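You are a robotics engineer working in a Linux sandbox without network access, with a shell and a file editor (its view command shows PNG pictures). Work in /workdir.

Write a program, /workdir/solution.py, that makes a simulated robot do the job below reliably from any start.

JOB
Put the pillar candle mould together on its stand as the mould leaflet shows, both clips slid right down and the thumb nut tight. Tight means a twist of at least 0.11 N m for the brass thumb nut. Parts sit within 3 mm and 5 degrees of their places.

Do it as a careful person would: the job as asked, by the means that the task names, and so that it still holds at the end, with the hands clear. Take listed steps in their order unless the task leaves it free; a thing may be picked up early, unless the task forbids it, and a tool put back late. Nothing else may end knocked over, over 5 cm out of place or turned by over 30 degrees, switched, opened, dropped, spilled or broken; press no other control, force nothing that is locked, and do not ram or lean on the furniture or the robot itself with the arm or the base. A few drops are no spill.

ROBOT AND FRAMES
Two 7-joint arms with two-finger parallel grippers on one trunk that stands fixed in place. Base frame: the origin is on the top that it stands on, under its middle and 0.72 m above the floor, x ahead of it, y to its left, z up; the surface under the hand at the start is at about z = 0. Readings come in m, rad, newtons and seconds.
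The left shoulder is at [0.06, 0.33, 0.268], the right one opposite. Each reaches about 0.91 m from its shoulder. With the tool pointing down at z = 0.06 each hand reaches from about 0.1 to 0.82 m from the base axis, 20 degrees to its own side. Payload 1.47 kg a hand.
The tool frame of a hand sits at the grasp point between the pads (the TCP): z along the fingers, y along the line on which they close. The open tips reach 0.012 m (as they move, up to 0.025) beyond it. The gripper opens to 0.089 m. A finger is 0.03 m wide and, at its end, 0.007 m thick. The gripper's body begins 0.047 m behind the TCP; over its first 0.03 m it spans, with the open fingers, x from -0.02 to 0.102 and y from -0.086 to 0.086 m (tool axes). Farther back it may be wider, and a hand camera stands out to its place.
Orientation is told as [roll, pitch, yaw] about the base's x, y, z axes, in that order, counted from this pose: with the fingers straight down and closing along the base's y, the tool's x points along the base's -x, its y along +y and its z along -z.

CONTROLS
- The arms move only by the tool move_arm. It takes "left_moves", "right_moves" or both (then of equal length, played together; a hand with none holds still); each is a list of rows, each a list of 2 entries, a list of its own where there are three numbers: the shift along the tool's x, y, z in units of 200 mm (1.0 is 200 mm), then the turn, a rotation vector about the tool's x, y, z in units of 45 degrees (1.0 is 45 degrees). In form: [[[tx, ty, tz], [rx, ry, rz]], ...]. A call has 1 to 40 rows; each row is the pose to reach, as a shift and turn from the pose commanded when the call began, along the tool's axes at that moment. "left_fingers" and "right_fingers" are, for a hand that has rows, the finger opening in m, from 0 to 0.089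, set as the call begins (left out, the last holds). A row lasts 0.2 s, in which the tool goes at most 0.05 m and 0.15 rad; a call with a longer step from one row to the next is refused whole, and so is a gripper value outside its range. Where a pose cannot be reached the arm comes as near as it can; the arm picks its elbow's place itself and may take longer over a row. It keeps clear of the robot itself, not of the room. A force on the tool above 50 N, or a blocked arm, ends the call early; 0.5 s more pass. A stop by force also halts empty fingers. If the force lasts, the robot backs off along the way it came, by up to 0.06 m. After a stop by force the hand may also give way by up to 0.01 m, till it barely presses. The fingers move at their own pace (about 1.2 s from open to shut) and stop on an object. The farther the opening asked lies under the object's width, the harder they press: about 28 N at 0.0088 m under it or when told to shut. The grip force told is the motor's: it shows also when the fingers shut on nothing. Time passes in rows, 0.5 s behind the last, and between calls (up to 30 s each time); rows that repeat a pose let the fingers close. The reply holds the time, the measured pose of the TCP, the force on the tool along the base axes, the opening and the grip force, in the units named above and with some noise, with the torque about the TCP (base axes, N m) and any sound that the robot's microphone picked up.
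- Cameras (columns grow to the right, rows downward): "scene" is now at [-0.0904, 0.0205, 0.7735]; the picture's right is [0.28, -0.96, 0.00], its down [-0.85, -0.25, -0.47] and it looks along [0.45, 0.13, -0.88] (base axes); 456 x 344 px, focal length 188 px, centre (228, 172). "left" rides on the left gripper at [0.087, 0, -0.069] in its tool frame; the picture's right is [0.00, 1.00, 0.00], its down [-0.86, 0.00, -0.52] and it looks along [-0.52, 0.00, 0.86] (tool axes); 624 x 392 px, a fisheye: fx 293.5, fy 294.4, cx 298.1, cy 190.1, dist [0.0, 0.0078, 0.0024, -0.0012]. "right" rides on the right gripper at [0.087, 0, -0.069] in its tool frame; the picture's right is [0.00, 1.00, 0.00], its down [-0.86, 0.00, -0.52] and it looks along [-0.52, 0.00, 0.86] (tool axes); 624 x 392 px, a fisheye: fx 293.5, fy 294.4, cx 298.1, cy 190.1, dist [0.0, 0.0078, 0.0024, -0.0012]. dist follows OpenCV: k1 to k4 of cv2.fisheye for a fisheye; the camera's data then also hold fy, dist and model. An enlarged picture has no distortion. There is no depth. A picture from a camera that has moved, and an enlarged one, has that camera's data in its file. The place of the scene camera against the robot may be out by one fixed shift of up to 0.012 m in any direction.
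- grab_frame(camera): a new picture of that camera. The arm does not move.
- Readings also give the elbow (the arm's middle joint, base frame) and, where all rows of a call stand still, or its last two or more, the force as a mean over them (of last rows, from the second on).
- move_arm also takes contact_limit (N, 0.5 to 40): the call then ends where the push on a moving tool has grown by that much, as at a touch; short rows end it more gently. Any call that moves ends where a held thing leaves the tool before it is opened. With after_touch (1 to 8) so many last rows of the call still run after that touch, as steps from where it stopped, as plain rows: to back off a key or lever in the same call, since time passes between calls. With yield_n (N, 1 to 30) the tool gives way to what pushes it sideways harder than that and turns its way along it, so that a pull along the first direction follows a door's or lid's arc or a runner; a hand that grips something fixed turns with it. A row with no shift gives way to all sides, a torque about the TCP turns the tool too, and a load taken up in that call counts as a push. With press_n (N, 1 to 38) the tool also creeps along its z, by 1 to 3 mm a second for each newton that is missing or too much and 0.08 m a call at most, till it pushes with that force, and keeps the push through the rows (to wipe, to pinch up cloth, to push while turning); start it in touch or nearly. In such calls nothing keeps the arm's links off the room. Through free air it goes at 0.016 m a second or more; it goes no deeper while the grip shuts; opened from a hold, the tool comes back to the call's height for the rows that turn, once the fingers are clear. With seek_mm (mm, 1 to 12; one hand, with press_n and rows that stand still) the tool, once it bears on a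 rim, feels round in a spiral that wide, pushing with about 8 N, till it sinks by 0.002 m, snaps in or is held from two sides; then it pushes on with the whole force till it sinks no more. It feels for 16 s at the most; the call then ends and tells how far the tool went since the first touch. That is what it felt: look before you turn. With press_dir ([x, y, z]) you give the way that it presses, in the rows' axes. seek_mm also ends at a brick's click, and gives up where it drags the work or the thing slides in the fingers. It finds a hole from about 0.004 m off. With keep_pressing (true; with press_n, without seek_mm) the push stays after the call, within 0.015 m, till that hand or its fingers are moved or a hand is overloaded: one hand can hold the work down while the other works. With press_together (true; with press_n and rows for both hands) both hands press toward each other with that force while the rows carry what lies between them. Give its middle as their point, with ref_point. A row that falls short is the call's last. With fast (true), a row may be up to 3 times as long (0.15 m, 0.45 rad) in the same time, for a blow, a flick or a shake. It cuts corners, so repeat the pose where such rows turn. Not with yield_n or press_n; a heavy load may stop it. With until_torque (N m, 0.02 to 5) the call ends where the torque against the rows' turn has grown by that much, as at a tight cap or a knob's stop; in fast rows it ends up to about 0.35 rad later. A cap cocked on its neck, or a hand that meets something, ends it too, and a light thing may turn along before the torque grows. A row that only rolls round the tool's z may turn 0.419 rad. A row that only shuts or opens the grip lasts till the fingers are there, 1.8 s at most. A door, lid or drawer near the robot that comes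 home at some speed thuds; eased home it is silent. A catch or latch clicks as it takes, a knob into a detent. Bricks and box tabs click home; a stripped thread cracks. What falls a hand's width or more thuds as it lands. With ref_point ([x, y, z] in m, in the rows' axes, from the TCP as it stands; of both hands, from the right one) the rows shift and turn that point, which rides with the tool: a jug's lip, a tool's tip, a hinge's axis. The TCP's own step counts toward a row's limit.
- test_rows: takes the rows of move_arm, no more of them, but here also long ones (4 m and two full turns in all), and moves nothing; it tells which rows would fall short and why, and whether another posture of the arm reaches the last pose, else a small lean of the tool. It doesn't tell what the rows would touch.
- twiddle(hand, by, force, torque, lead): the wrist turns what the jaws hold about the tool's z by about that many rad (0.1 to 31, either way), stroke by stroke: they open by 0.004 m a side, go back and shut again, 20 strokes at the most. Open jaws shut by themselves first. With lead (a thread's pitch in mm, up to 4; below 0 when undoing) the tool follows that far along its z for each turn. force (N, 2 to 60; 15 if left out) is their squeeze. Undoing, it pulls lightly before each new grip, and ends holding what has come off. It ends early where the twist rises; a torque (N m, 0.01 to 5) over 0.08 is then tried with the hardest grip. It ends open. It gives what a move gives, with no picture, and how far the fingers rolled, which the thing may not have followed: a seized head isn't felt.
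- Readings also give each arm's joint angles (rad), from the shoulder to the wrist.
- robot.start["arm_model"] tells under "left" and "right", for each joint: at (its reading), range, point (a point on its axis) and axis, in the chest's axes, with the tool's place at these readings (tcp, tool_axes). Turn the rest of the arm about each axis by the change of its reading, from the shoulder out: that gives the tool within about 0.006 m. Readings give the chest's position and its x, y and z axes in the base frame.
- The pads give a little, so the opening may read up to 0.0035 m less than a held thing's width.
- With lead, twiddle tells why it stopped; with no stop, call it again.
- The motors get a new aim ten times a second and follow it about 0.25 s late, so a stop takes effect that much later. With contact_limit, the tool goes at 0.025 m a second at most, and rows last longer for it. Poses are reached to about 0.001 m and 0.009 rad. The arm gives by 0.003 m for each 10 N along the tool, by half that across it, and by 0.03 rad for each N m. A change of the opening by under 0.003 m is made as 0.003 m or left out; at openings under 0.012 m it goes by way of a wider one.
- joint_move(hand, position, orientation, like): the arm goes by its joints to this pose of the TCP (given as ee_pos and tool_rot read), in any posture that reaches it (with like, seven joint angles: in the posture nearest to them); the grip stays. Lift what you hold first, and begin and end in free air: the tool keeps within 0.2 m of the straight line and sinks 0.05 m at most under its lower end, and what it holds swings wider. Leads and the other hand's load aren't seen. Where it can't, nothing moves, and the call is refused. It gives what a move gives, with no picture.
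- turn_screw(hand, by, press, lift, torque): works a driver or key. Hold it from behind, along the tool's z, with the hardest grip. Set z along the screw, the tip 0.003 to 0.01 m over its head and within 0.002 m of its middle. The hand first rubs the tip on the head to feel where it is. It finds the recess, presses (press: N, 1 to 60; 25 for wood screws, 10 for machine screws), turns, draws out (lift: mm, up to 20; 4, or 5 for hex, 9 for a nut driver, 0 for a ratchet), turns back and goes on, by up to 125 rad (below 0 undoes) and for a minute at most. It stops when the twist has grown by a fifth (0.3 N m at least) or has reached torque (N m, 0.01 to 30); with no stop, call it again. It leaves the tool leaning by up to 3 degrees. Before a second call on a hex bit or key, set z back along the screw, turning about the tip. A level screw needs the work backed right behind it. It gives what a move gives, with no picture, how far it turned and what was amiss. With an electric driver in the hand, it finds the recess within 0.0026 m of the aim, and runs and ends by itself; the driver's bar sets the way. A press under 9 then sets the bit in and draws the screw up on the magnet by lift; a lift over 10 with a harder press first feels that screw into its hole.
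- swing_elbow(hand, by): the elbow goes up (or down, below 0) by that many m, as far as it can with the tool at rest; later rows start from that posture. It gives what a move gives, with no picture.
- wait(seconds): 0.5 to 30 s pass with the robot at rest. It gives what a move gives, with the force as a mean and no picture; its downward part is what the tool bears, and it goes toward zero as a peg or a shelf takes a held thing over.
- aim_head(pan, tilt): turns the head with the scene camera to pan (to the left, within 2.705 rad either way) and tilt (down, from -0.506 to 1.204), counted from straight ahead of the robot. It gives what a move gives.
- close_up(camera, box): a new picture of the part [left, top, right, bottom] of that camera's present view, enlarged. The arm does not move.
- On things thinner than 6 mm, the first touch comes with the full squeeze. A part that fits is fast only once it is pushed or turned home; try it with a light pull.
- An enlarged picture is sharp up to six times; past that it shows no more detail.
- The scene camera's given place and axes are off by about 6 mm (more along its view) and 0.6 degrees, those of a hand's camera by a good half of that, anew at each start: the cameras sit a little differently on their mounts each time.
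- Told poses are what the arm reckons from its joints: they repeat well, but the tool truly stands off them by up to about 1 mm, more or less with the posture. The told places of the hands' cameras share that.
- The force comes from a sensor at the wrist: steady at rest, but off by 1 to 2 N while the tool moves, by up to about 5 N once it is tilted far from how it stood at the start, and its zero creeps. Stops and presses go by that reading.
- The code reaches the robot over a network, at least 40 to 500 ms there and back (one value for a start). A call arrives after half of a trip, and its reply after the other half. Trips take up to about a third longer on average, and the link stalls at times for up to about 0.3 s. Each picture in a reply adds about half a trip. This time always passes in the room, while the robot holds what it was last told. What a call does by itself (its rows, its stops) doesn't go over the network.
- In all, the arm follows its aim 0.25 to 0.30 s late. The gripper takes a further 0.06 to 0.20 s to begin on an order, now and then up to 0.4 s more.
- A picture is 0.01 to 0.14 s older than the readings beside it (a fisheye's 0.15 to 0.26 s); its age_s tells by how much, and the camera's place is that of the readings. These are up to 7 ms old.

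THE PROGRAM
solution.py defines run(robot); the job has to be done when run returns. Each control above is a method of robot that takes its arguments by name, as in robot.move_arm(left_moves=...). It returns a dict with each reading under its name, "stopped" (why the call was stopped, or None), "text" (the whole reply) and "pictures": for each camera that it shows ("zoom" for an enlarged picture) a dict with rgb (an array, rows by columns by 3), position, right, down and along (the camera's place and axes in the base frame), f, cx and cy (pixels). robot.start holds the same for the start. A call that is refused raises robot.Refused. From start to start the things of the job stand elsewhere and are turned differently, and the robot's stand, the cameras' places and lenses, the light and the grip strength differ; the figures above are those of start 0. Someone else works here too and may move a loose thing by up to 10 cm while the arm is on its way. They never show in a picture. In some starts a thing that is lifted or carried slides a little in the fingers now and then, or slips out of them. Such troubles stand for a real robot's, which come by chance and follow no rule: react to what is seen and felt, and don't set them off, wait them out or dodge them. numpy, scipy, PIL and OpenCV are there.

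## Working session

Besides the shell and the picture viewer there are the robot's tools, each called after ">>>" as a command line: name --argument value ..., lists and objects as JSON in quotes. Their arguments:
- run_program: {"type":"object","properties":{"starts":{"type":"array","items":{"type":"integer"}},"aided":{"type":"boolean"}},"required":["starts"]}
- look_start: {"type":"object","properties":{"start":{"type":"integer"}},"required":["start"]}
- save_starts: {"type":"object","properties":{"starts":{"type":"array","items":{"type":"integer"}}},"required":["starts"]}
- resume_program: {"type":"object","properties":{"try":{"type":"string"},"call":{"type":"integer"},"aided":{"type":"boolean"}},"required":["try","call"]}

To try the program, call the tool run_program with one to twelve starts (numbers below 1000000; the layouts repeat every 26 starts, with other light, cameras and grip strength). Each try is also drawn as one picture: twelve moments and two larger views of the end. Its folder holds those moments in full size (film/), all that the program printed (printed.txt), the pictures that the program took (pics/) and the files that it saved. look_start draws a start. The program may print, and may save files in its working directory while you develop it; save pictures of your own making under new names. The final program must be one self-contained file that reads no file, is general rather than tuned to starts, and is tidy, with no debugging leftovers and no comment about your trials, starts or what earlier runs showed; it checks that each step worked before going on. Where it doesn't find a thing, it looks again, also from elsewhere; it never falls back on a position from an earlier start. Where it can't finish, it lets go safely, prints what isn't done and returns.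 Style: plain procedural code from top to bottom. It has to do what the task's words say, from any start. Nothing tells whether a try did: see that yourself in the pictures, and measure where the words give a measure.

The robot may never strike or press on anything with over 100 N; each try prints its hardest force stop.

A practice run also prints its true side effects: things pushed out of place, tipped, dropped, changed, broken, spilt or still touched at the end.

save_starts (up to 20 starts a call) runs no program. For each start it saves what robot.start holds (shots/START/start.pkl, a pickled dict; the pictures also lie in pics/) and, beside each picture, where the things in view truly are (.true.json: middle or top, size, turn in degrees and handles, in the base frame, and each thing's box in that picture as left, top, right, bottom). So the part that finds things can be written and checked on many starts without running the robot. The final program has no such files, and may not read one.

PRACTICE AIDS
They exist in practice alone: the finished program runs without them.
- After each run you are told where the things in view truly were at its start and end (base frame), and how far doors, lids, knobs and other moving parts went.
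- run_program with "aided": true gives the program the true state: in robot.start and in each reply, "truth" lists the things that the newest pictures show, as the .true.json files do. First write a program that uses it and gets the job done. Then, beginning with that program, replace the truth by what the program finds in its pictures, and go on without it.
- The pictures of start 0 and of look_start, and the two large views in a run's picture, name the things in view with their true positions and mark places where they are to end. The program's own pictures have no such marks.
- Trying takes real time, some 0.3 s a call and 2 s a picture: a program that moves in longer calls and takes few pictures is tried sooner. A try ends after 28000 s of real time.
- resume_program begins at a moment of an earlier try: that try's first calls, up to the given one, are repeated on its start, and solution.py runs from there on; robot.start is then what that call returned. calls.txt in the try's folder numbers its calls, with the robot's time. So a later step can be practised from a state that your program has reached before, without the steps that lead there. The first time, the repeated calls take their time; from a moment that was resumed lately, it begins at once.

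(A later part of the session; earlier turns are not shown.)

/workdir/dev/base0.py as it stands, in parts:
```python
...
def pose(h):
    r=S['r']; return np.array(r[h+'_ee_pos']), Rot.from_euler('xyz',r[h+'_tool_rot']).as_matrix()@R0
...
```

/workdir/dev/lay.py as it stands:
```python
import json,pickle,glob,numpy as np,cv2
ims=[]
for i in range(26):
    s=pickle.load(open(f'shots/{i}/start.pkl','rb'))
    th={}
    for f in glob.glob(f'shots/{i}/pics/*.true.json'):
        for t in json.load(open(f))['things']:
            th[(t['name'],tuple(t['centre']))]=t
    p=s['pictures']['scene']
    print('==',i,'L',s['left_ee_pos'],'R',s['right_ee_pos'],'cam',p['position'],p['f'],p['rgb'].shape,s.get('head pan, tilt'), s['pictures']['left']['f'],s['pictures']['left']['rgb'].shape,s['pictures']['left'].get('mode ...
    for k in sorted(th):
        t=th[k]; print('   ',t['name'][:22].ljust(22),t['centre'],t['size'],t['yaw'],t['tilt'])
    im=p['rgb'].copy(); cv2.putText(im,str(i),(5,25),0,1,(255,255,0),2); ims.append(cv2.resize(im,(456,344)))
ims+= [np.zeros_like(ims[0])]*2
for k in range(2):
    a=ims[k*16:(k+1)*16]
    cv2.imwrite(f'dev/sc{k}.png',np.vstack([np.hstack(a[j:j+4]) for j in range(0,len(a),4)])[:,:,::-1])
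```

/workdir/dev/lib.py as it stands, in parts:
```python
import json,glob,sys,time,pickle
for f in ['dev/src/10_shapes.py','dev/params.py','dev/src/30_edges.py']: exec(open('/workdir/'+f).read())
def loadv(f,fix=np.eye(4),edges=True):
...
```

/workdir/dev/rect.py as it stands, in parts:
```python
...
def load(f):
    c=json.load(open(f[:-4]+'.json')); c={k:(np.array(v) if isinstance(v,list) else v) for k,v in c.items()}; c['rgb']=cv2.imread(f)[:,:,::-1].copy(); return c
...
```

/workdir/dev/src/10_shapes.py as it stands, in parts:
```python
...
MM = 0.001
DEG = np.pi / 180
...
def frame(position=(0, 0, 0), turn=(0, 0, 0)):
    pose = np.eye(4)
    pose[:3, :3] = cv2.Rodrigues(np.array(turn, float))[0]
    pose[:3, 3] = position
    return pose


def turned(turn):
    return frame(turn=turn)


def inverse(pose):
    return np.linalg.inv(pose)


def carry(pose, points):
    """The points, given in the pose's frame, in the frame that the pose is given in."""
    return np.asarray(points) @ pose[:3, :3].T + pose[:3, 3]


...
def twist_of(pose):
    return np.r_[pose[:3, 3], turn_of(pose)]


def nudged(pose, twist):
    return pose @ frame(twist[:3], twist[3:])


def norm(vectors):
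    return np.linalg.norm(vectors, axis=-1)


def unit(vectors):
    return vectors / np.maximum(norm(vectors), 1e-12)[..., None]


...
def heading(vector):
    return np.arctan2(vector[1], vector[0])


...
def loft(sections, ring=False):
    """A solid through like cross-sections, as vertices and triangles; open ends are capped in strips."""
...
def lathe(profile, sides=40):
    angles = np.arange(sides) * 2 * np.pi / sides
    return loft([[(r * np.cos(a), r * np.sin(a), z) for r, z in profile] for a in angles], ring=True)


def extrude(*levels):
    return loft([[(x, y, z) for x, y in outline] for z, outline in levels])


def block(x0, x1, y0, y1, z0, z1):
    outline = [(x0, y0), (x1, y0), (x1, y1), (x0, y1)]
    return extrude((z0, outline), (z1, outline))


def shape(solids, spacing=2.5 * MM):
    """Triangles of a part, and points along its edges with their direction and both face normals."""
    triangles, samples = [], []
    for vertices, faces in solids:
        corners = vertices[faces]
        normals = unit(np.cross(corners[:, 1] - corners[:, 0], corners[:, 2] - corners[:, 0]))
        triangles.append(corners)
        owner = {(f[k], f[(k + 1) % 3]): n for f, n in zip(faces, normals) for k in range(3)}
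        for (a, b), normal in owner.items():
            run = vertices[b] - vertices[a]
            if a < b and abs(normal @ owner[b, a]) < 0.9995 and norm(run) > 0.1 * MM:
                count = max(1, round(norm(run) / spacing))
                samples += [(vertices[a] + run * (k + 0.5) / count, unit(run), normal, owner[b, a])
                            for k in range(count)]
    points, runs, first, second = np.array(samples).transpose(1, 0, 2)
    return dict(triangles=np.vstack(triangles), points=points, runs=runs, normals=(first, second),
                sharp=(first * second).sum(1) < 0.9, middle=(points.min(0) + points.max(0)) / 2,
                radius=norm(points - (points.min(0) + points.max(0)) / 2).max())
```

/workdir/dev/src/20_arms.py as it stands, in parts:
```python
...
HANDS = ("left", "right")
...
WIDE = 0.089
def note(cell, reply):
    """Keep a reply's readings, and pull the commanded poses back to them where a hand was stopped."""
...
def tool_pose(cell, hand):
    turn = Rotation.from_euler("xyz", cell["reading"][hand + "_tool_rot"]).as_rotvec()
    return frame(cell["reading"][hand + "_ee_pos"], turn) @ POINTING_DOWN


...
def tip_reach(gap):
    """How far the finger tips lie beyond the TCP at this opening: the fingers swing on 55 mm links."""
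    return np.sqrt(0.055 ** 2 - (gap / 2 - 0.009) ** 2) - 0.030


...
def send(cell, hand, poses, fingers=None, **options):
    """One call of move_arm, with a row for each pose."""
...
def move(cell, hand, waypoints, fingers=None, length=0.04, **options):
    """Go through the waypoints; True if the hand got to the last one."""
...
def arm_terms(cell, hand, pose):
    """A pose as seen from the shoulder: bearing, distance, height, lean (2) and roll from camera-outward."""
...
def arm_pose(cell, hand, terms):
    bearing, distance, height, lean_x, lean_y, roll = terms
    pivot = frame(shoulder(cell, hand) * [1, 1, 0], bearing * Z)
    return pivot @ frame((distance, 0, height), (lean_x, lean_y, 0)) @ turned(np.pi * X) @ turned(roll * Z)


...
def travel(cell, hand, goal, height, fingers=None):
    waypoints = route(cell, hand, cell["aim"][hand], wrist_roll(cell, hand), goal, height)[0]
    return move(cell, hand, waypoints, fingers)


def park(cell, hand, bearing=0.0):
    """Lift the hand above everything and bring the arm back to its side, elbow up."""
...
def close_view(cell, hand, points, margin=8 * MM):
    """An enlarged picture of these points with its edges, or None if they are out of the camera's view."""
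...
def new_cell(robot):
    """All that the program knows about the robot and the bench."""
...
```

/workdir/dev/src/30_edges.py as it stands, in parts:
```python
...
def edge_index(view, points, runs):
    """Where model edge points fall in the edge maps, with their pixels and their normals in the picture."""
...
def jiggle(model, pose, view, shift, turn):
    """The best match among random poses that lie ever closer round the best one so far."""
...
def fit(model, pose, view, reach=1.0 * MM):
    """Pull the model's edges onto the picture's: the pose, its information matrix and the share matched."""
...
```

View /workdir/dev/a.png

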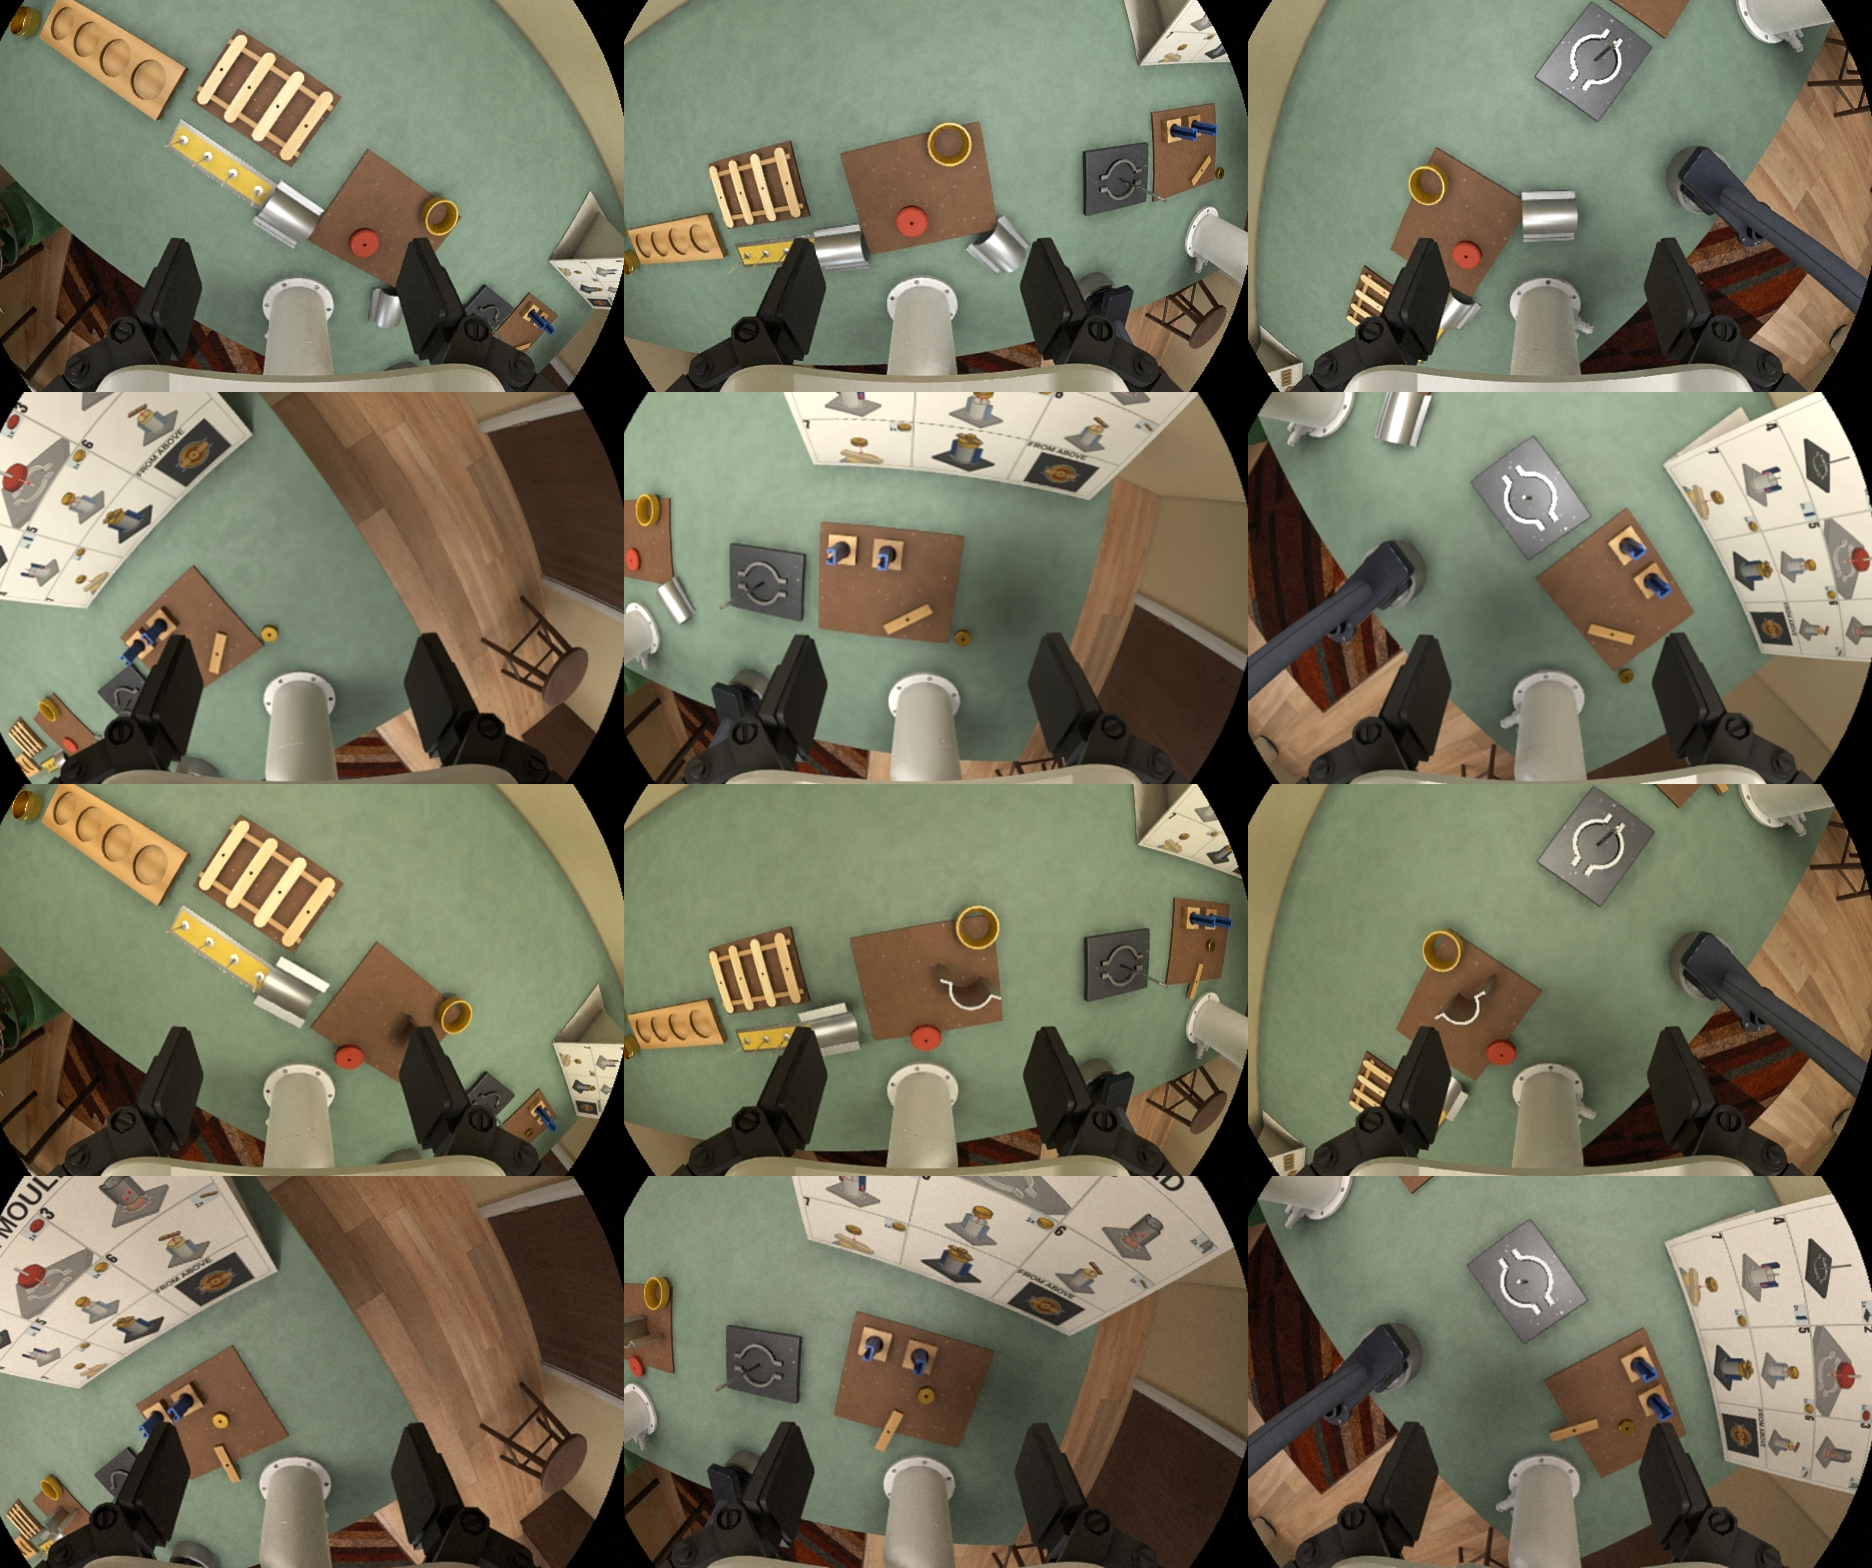

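```bash
cd /workdir && python3 - <<'E'
s=open('dev/src/10_shapes.py').read()
a=s.index('def shape(')
s=s[:a]+'''def skin(triangles):
    """Points scattered over the triangles, about three to the square millimetre."""
    chance = np.random.default_rng(0)
    areas = norm(np.cross(triangles[:, 1] - triangles[:, 0], triangles[:, 2] - triangles[:, 0])) / 2
    owners = chance.choice(len(areas), int(3 * areas.sum() / MM ** 2), p=areas / areas.sum())
    return (chance.dirichlet([1, 1, 1], len(owners))[:, :, None] * triangles[owners]).sum(1)


def thinned(points, spacing):
    return points[np.unique(np.rint(points / spacing) @ [1, 1e3, 1e6], return_index=True)[1]]


def shape(solids, rounded=(), spacing=2.5 * MM):
    """A part's surface, and points along its edges with their direction and both face normals."""
    samples = []
    for vertices, faces in solids:
        corners = vertices[faces]
        normals = unit(np.cross(corners[:, 1] - corners[:, 0], corners[:, 2] - corners[:, 0]))
        owner = {(f[k], f[(k + 1) % 3]): n for f, n in zip(faces, normals) for k in range(3)}
        for (a, b), normal in owner.items():
            run = vertices[b] - vertices[a]
            if a < b and abs(normal @ owner[b, a]) < 0.9995 and norm(run) > 0.1 * MM:
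                count = max(1, round(norm(run) / spacing))
                samples += [(vertices[a] + run * (k + 0.5) / count, unit(run), normal, owner[b, a])
                            for k in range(count)]
    points, runs, first, second = np.array(samples).transpose(1, 0, 2)
    triangles = np.vstack([vertices[faces] for vertices, faces in [*solids, *rounded]])
    surface = thinned(skin(triangles), MM)
    return dict(points=points, runs=runs, normals=(first, second), sharp=(first * second).sum(1) < 0.9,
                middle=(points.min(0) + points.max(0)) / 2, triangles=triangles, surface=surface,
                sparse=thinned(surface, 3 * MM), corners=thinned(triangles.reshape(-1, 3), MM))
'''
open('dev/src/10_shapes.py','w').write(s)
E
cat > dev/src/15_parts.py <<'E'


def stand_shape():
    """Origin on the bench under the rod, x along the line of the flanges."""
    ring = [(28.5, 14), (28.5, 19), (30.5, 22), (35, 22), (35, 19), (35, 14)]
    guide = [(6, 14), (6, 19), (8, 22), (14, 22), (14, 19), (14, 14)]
    solids = [lathe([(0.01, 14), (2.5, 14), (2.5, 130.8), (1.5, 132), (0.01, 132)], 24)]
    for side in (1, -1):
        solids.append(loft([[(r * np.cos(a), side * r * np.sin(a), z) for r, z in ring]
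                            for a in np.linspace(22, 158, 19) * DEG]))
        solids += [loft([[(end * x, side * y, z) for y, z in guide] for x in (31, 45)]) for end in (1, -1)]
    return shape(solids, [block(-70, 70, -55, 55, 0, 14)])


def half_shape():
    """Origin at the foot of the mould's axis, y toward the round back. The beads taper at the top."""
    outer = [(27.9 * np.cos(a), 27.9 * np.sin(a)) for a in np.linspace(0.1077, np.pi - 0.1077, 25)]
    inner = [(24.85 * np.cos(a), 24.85 * np.sin(a)) for a in np.linspace(np.pi - 0.008, 0.008, 25)]
    levels = [(z, [(40, bead), (36, bead), (36, 3), *outer, (-36, 3), (-36, bead), (-40, bead),
                   (-40, 0.2), (-37, 0.2), (-36, 0.2), *inner, (36, 0.2), (37, 0.2), (40, 0.2)])
              for z, bead in ((0, 5.5), (74, 5.5), (80, 3.05))]
    return shape([extrude(*levels)])


def clip_shape():
    """Origin under the middle, the closed back toward x. The slot flares at both ends."""
    levels = []
    for z, flare in ((0, 1.2), (2, 0), (68, 0), (70, 1.2)):
        jaw = [(2.8, 6.1 + flare), (-2.4, 6.1 + flare), (-2.4, 3.7 + flare), (-5.9, 3.7 + flare), (-5.9, 9.5),
               (5.8, 9.5)]
        outline = jaw + [(x, -y) for x, y in jaw[::-1]]
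        levels.append((z, outline[3:] + outline[:3]))
    return shape([extrude(*levels)])


def drilled(length, width, profile):
    """A block with a hole down its middle; the profile gives the hole's radius from the top down."""
    rim = [(length / 2, y * width / 2) for y in (-1, -0.5, 0, 0.5)]
    rim += [(length / 2, width / 2)] + [(x * width / 2, width / 2) for x in (0.5, 0, -0.5)]
    rim += [(-x, -y) for x, y in rim]
    angles = (np.arange(16) - 2) * np.pi / 8
    return shape([loft([[(x, y, 0), (x, y, profile[0][1])] + [(r * np.cos(a), r * np.sin(a), z) for r, z in profile]
                        for (x, y), a in zip(rim, angles)], ring=True)])


SHAPES = {
    "stand": stand_shape(),
    "seal": shape([lathe([(4.5, 0), (24.6, 0), (24.6, 9), (21.7, 12), (2.95, 12), (2.95, 2)])]),
    "half": half_shape(),
    "clip": clip_shape(),
    "collar": shape([lathe([(20.5, 0), (22.5, 0), (24.3, 7), (29.5, 7), (29.5, 25), (26.9, 25)])]),
    "bar": drilled(76, 16, [(2.95, 10), (2.95, 1.4), (4.35, 0)]),
    "nut": shape([lathe([(2.8, 0), (12, 0), (13, 1), (13, 11), (12, 12), (2.8, 12)], 32)]),
    "socket": drilled(40, 40, [(13, 18), (12, 17), (12, 0)]),
}

# Where each part belongs, in the stand's frame.
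SEATS = {
    "seal": [frame((0, 0, 0.014))],
    "half": [turned(a * Z) @ frame((0, 0, 0.014)) for a in (0, np.pi)],
    "clip": [turned(a * Z) @ frame((0.0378, 0, 0.022)) for a in (0, np.pi)],
    "collar": [frame((0, 0, 0.087))],
    "bar": [frame((0, 0, 0.112))],
    "nut": [frame((0, 0, 0.122))],
}
ROD_TIP = 0.132
E
cat > dev/exp1.py <<'E'

import pickle
LOG=open('log.txt','w')
def log(*a): print(*a,file=LOG,flush=True)
np.set_printoptions(suppress=True,linewidth=200)
def show(p): return f"{np.round(p[:3,3]*1e3,2)} rpy {np.round(Rotation.from_matrix(p[:3,:3]).as_euler('xyz',degrees=True),2)}"
KIND={'red rubber seal':'seal','mould half':'half','blue mould clip':'clip','yellow pouring collar':'collar','centring bar':'bar','brass thumb nut':'nut','mould stand':'stand'}
N=[0]
def dump(v,m,pose,txt):
    im=v['rgb'][:,:,::-1].copy(); p,r=outline(m,pose,v)
    if len(p):
        idx,px,n=edge_index(v,carry(pose,p),r@pose[:3,:3].T)
        for q,g in zip(px,v['gaps'][idx]): cv2.circle(im,tuple(int(x*16) for x in q),18,(0,255,0) if g<2.1 else (0,0,255),-1,cv2.LINE_AA,4)
    cv2.putText(im,txt,(4,30),0,0.6,(255,255,0),2); N[0]+=1; cv2.imwrite('m%03d.png'%N[0],im)
def robust(m,p,v,shift,turn,n=5):
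    g=np.random.default_rng(1); best=fit(m,p,v)
    for k in range(n):
        r=fit(m,jiggle(m,nudged(p,g.normal(size=6)*np.repeat([shift,turn],3)*0.4*(k>0)),v,shift,turn),v)
        if r['matched']>best['matched']+0.01: best=r
    return best
def measure(cell,h,t,shift=2*MM,turn=1*DEG,tag=''):
    m=SHAPES[t['kind']]; v=close_view(cell,h,carry(t['pose'],m['points']))
    v['screens']=np.vstack([v['screens']]+[carry(o['pose'],SHAPES[o['kind']]['triangles']) for o in cell['things'] if o is not t and norm(o['pose'][:2,3]-t['pose'][:2,3])<0.1])
    r=robust(m,t['pose'],v,shift,turn); dump(v,m,r['pose'],f"{t['kind']} {tag} {r['matched']:.2f}")
    log(N[0],t['kind'],tag,round(r['matched'],2),'delta',show(inverse(t['pose'])@r['pose'])); t['pose']=r['pose']; r['view']=v
    return r
def state(cell,h,tag):
    r=cell['reading']; log('  ',tag,np.round(np.array(r[h+'_ee_pos'])*1e3,1),'F',r[h+'_contact_force'],'M',r[h+'_moment'],'open',r[h+'_opening'],r[h+'_grip_force'],r['stopped'],'|',[l for l in r['text'].split('\n') if ':' not in l[:25] or 'sound' in l])
def calib(cell,h,st):
    c=st['pose'][:3,3]; F=[]
    for roll,tilt,dd in ((-2.0,0,.09),(-0.7,25,.2),(0.7,-20,.09),(2.0,10,.14)):
        tm=arm_terms(cell,h,frame(c)); p=arm_pose(cell,h,(tm[0],tm[1],0.10,0,0,roll))@turned(tilt*DEG*Y)@frame((0,0,-dd))
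        travel(cell,h,p,0.19); F.append(measure(cell,h,dict(st),3*MM,0.5*DEG))
    def res(x): return np.r_[np.ravel([twist_of(inverse(frame(x[6:9],x[9]*Z))@nudged(f['view']['told'],x[:6])@inverse(f['view']['pose'])@f['pose'])*[1e3,1e3,1e3,200,200,200] for f in F]),x[8]*1e3]
    x=least_squares(res,np.r_[np.zeros(6),c,-np.pi/2]).x; cell['mount'][h]=frame(x[:3],x[3:6]); log('calib',np.round(x*1e3,1)); return frame(x[6:9],x[9]*Z)
def up(p,d): return frame(d*Z)@p
def hold(cell,h,f,n=6): send(cell,h,[cell['aim'][h]]*n,f)
def settle(cell,h,goal):
    move(cell,h,[goal]); e=goal[:3,3]-tool_pose(cell,h)[:3,3]; return frame(0.5*e)
def do(cell,h,t,seats,grasps,width,entry,release,lean=0,limit=15):
    st=cell['things'][0]
    g,seat=min(((g,s) for g in grasps for s in seats),key=lambda a:max(abs(arm_terms(cell,h,t['pose']@a[0])[5]),abs(arm_terms(cell,h,st['pose']@a[1]@a[0])[5])))
    travel(cell,h,up(t['pose']@g,0.06),0.2,width+0.012); measure(cell,h,t,tag='hover')
    move(cell,h,[up(t['pose']@g,0.03)]); move(cell,h,[t['pose']@g],contact_limit=8); state(cell,h,'down')
    hold(cell,h,max(0,width-0.01)); state(cell,h,'grip'); inhand=inverse(tool_pose(cell,h))@t['pose']
    tilt=frame((0,.026,0))@turned(-lean*X)@frame((0,-.026,0))
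    travel(cell,h,up(st['pose']@seat@tilt@g,entry-seat[2,3]+0.008),0.16+g[2,3]); state(cell,h,'over')
    t['pose']=tool_pose(cell,h)@inhand; measure(cell,h,t,tag='held'); inhand=inverse(tool_pose(cell,h))@t['pose']
    measure(cell,h,st,1*MM,0.3*DEG); st['pose']=frame(st['pose'][:3,3],heading(st['pose'][:3,0])*Z)
    goal=st['pose']@seat@tilt
    if t['kind']=='clip':
        H=[o for o in cell['things'] if o['kind']=='half']
        for o in H: measure(cell,h,o,tag='placed'); log('   rel',show(inverse(st['pose'])@o['pose']))
        tops=[min((carry(o['pose'],(s*.0378,0,.08)) for s in (1,-1)),key=lambda p:norm(p[:2]-goal[:2,3])) for o in H]; log('tops',np.round((np.array(tops)-goal[:3,3])*1e3,2)); goal[:2,3]=np.mean(tops,0)[:2]
    if t['kind'] in ('seal','collar','nut'): goal=goal@turned(heading((inverse(goal)@t['pose'])[:3,0])*Z)
    goal=goal@inverse(inhand)
    fix=settle(cell,h,up(goal,entry-seat[2,3]+0.003)); goal=fix@goal; log('goal',np.round(goal[:3,3]*1e3,1))
    for z in np.r_[np.arange(entry-seat[2,3]-0.003,release,-0.015),release]:
        ok=move(cell,h,[up(goal,z)],contact_limit=limit,length=0.003); state(cell,h,'ins %.0f'%(z*1e3))
        if not ok: break
    if t['kind']=='nut':
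        for k in range(5):
            note(cell,cell['robot'].twiddle(hand=h,by=25,lead=0.8,torque=0.15)); state(cell,h,'tw'); log(cell['reading']['text'][:500])
            measure(cell,h,t,tag='tw');log('   rel',show(inverse(st['pose'])@t['pose']))
    t['pose']=st['pose']@seat
    hold(cell,h,width+0.01); state(cell,h,'open'); move(cell,h,[up(cell['aim'][h],0.05)]); hold(cell,h,WIDE)
    measure(cell,h,t,tag='placed'); log('   rel',show(inverse(st['pose'])@t['pose']))
def run(robot):
    cell=new_cell(robot); T={}; cell['things']=[]
    for h in HANDS: park(cell,h)
    for h in HANDS:
        for t in robot.grab_frame(camera=h)['truth']:
            if t['name'] in KIND: T[(t['name'],tuple(t['centre']))]=t
    things=[]
    for t in T.values():
        p=frame([*t['centre'][:2],t['foot_top_z'][0]],t['yaw']*DEG*Z); k=KIND[t['name']]
        things.append(dict(kind=k,pose=p@frame((0,-0.014,0)) if k=='half' else p))
        if k=='clip': things.append(dict(kind='socket',pose=p))
    things.sort(key=lambda t:t['kind']!='stand'); st=things[0]
    for h in HANDS[::-1]: st['pose']=calib(cell,h,st); park(cell,h)
    cell['things']=things
    of=lambda k:[t for t in things if t['kind']==k]
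    def G(tip,w,yaws,tilt=0): return [turned(a*DEG*Z)@frame(np.array(tip)*MM)@turned(np.pi*X)@turned(f*Z)@turned(tilt*DEG*Y)@frame((0,0,-tip_reach(w))) for a in yaws for f in (0,np.pi)]
    R=lambda k:[s@turned(a*DEG*Z) for s in SEATS[k] for a in (0,180)]
    do(cell,'left',of('seal')[0],R('seal'),G((0,0,3),.049,(0,90)),.049,.132,0.052)
    for t,s,l in zip(of('half'),SEATS['half'],(3,3)): do(cell,'left',t,[s],G((0,16,65),.08,(0,)),.08,.135,-0.002,l*DEG,8)
    park(cell,'left')
    for t,s in zip(of('clip'),SEATS['clip']): do(cell,'right',t,[s],G((9,0,52),.019,(0,)),.019,.094,-0.003,limit=30)
    park(cell,'right')
    do(cell,'left',of('collar')[0],R('collar'),G((0,0,10),.059,(0,90)),.059,.135,-0.002,limit=8)
    park(cell,'left')
    do(cell,'right',of('bar')[0],R('bar'),G((0,0,2),.016,(0,)),.016,.132,-0.002,limit=8)
    do(cell,'right',of('nut')[0],R('nut'),G((0,0,3),.026,(0,90)),.026,.132,-0.002,limit=5)
    measure(cell,'right',of('bar')[0],tag='end')
    park(cell,'right')
E
cat dev/src/10_shapes.py dev/src/15_parts.py dev/src/20_arms.py dev/src/30_edges.py dev/exp1.py > solution.py; python3 -c "
import time;t=time.time();import solution;print(time.time()-t)"; rm -f log.txt; python3 dev/lay.py | grep -A9 -E "^(3|10|11|12|24|25)\b" | head -80
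```

```text
1.0832717418670654
```

```bash
cd /workdir && python3 - <<'E'
import json,glob
K={'red rubber seal':'seal','mould half':'half','yellow pouring collar':'col','centring bar':'bar','brass thumb nut':'nut'}
for n in range(26):
    T={}
    for f in glob.glob(f'shots/{n}/pics/*.true.json'):
        d=json.load(open(f))
        for t in (d if isinstance(d,list) else d.get('things',d)):
            if t['name'] in K: T[(K[t['name']],tuple(t['centre']))]=t
    print(n,' '.join(f"{k[0]}({int(k[1][0]*1e3)},{int(k[1][1]*1e3)}{',t%d'%t['tilt'] if t['tilt'] else ''})" for k,t in sorted(T.items())))
E
```

```text
0 bar(181,-164) col(307,326,t10) half(175,335) half(312,218) nut(242,-261) seal(244,215)
1 bar(179,-140) col(137,224,t12) half(177,417) half(245,372) nut(135,-259) seal(251,248)
2 bar(218,-278) col(334,245) half(154,185,t94) half(193,442,t88) nut(196,-368) seal(225,317)
3 bar(303,-354) col(171,211,t10) half(219,358) half(293,373) nut(164,-341) seal(321,210)
4 bar(364,-384) col(237,167,t12) half(278,266) half(384,273) nut(218,-334) seal(376,163)
5 bar(214,-374,t10) col(220,228) half(272,294) half(428,247,t90) nut(303,-402) seal(309,228)
6 bar(291,-333) col(238,222) half(229,339) half(390,370,t90) nut(187,-362,t20) seal(303,271)
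7 bar(124,-684) col(140,-93) half(121,4) half(262,-48) nut(180,-703) seal(275,-184,t14)
8 bar(360,-374) col(211,142,t9) half(221,287,t8) half(437,339,t90) nut(217,-351) seal(380,203)
9 bar(294,-340) col(166,211,t10) half(224,333) half(388,326,t90) nut(236,-264) seal(323,187)
10 bar(288,-338) col(198,229) half(191,311,t8) half(307,328) nut(242,-293) seal(286,195,t11)
11 bar(288,-332) col(279,220) half(192,236) half(281,332) nut(176,-276) seal(358,359,t10)
12 bar(242,-169) col(173,188,t12) half(175,384,t8) half(289,324) nut(197,-369) seal(300,179,t13)
13 bar(339,-331,t8) col(283,338) half(209,224) half(391,372,t90) nut(216,-307) seal(318,222)
14 bar(164,-263) col(332,207) half(213,452,t87) half(256,239) nut(235,-310) seal(170,306,t12)
15 bar(335,-369,t90) col(329,242) half(148,425,t90) half(227,242) nut(218,-362) seal(298,165,t9)
16 bar(183,-220) col(195,247) half(240,338) half(324,339) nut(217,-370,t19) seal(301,199)
17 bar(225,-610) col(172,-225,t10) half(192,-50) half(316,-62) nut(184,-755) seal(296,-204)
18 bar(289,-366) col(226,210) half(217,300) half(329,209,t90) nut(203,-419) seal(357,165)
19 bar(187,-242) col(222,266) half(190,373) half(312,353) nut(175,-351,t28) seal(335,217)
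20 bar(214,-273) col(209,277) half(219,126,t90) half(300,370) nut(206,-369) seal(205,370)
21 bar(328,-180,t25) col(173,198,t12) half(200,368) half(372,362,t90) nut(198,-340) seal(278,250)
22 bar(262,-245) col(112,230,t8) half(162,406) half(346,236,t90) nut(164,-259) seal(231,300)
23 bar(258,-191) col(171,233) half(234,390) half(392,387,t90) nut(220,-368) seal(296,254)
24 bar(310,-360) col(200,227) half(253,381,t8) half(307,336) nut(169,-316) seal(332,190)
25 bar(187,-215) col(179,215,t14) half(218,349) half(339,338,t9) nut(242,-286) seal(359,257,t11)
```

>>> run_program --starts '[16]' --aided true

```text
start 16: the program crashed; ended at 37 s after 17 calls; force stops 0; side effects: none; picture: runs/010_start16/film.png
truly, at the start (base frame, m): red rubber seal middle [0.301, 0.199, 0.012], turned 133.0 degrees; mould half middle [0.24, 0.338, 0.046], turned 5.0 degrees; blue mould clip middle [0.297, -0.244, 0.041], turned -82.0 degrees; mould half middle [0.324, 0.339, 0.046], turned -115.0 degrees; blue mould clip middle [0.288, -0.18, 0.041], turned -82.0 degrees; yellow pouring collar middle [0.195, 0.247, 0.019], turned -25.0 degrees; centring bar middle [0.183, -0.22, 0.011], turned -131.0 degrees; brass thumb nut middle [0.217, -0.37, 0.01], turned 39.0 degrees; mould leaflet middle [0.536, -0.348, 0.133], turned -90.0 degrees; mould clip board middle [0.248, -0.252, 0.012], turned -82.0 degrees; mould stand middle [0.235, -0.04, 0.066], turned -90.0 degrees
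truly, at the end (base frame, m): red rubber seal middle [0.301, 0.199, 0.012], turned 133.0 degrees; mould half middle [0.24, 0.338, 0.046], turned 5.0 degrees; blue mould clip middle [0.297, -0.244, 0.041], turned -82.0 degrees; mould half middle [0.324, 0.339, 0.046], turned -115.0 degrees; blue mould clip middle [0.288, -0.18, 0.041], turned -82.0 degrees; yellow pouring collar middle [0.195, 0.247, 0.019], turned -25.0 degrees; centring bar middle [0.183, -0.22, 0.011], turned -131.0 degrees; brass thumb nut middle [0.217, -0.37, 0.01], turned 39.0 degrees; mould shell board middle [0.271, 0.3, 0.003], turned -94.0 degrees; drilled craft stick middle [0.32, 0.498, 0.015], turned -90.0 degrees; mould stand middle [0.235, -0.04, 0.066], turned -90.0 degrees; sticky-footed wick middle [0.2, 0.501, 0.037], turned 0.0 degrees; drilled craft stick middle [0.32, 0.546, 0.015], turned -90.0 degrees; sticky-footed wick middle [0.2, 0.547, 0.037], turned 0.0 degrees; stick board middle [0.32, 0.57, 0.007], turned -90.0 degrees; drilled craft stick middle [0.32, 0.594, 0.015], turned -90.0 degrees
Traceback (most recent call last):
  File "solution.py", line 623, in run
    for h in HANDS[::-1]: st['pose']=calib(cell,h,st); park(cell,h)
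                                                       ~~~~^^^^^^^^
  File "solution.py", line 350, in park
    note(cell, cell["robot"].joint_move(hand=hand, position=home[:3, 3].tolist(), orientation=orientation.tolist(),
               ~~~~~~~~~~~~~~~~~~~~~~~~^^^^^^^^^^^^^^^^^^^^^^^^^^^^^^^^^^^^^^^^^^^^^^^^^^^^^^^^^^^^^^^^^^^^^^^^^^^^
Refused: it found no way there; nothing moved
```

```bash
cd /workdir && cat runs/010_start16/log.txt; cut -c1-260 runs/010_start16/calls.txt | tail -5; ls runs/010_start16
```

```text
1 seal  0.97 delta [-1.39 -2.31 -2.2 ] rpy [-0.4   0.06 -0.58]
2 seal  0.98 delta [-1.94  1.11 -4.43] rpy [0.11 0.19 1.21]
3 seal  0.97 delta [ 1.39  3.94 -1.25] rpy [ 0.34 -0.13  2.53]
4 seal  0.98 delta [ 2.34  3.65 -1.8 ] rpy [ 0.28 -0.21  1.26]
calib [   -0.2    -3.2     0.5     4.5    -1.2    -3.7   299.5   199.7     0.9 -3940.2]
12 31.8 s move_arm
13 31.9 s close_up
14 34.0 s move_arm
15 34.2 s close_up
16 36.4 s move_arm
calls.txt
film
film.png
log.txt
m001.png
m002.png
m003.png
m004.png
pics
printed.txt
solution.py
```

View /workdir/runs/010_start16/film.png

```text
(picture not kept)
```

```bash
cd /workdir && sed -i "s/for t in robot.grab_frame(camera=h)\['truth'\]:/for t in robot.grab_frame(camera=h)['truth']+robot.start['truth']:/" dev/exp1.py && cat dev/src/10_shapes.py dev/src/15_parts.py dev/src/20_arms.py dev/src/30_edges.py dev/exp1.py > solution.py
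```

```text
(no output)
```

>>> run_program --starts '[16]' --aided true

```text
start 16: the program ran to its end; ended at 559 s after 203 calls; force stops 0; side effects: none; picture: runs/011_start16/film.png
truly, at the start (base frame, m): red rubber seal middle [0.301, 0.199, 0.012], turned 133.0 degrees; mould half middle [0.24, 0.338, 0.046], turned 5.0 degrees; blue mould clip middle [0.297, -0.244, 0.041], turned -82.0 degrees; mould half middle [0.324, 0.339, 0.046], turned -115.0 degrees; blue mould clip middle [0.288, -0.18, 0.041], turned -82.0 degrees; yellow pouring collar middle [0.195, 0.247, 0.019], turned -25.0 degrees; centring bar middle [0.183, -0.22, 0.011], turned -131.0 degrees; brass thumb nut middle [0.217, -0.37, 0.01], turned 39.0 degrees; mould leaflet middle [0.536, -0.348, 0.133], turned -90.0 degrees; mould clip board middle [0.248, -0.252, 0.012], turned -82.0 degrees; mould stand middle [0.235, -0.04, 0.066], turned -90.0 degrees
truly, at the end (base frame, m): red rubber seal middle [0.225, -0.051, 0.038], turned 115.0 degrees; mould half middle [0.24, 0.338, 0.046], turned 5.0 degrees; blue mould clip middle [0.236, -0.138, 0.017], turned 90.0 degrees; mould half middle [0.324, 0.34, 0.046], turned -115.0 degrees; blue mould clip middle [0.185, -0.006, 0.02], turned 7.0 degrees; yellow pouring collar middle [0.195, 0.247, 0.019], turned -25.0 degrees; centring bar middle [0.183, -0.22, 0.011], turned -131.0 degrees; brass thumb nut middle [0.235, -0.04, 0.128], turned 91.0 degrees; mould leaflet middle [0.536, -0.348, 0.133], turned -90.0 degrees; mould shell board middle [0.271, 0.3, 0.003], turned -94.0 degrees; mould clip board middle [0.247, -0.252, 0.012], turned -82.0 degrees; drilled craft stick middle [0.32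, 0.498, 0.015], turned -90.0 degrees; sticky-footed wick middle [0.2, 0.501, 0.037], turned 0.0 degrees; drilled craft stick middle [0.32, 0.546, 0.015], turned -90.0 degrees; sticky-footed wick middle [0.2, 0.547, 0.037], turned 0.0 degrees; stick board middle [0.32, 0.57, 0.007], turned -90.0 degrees
```

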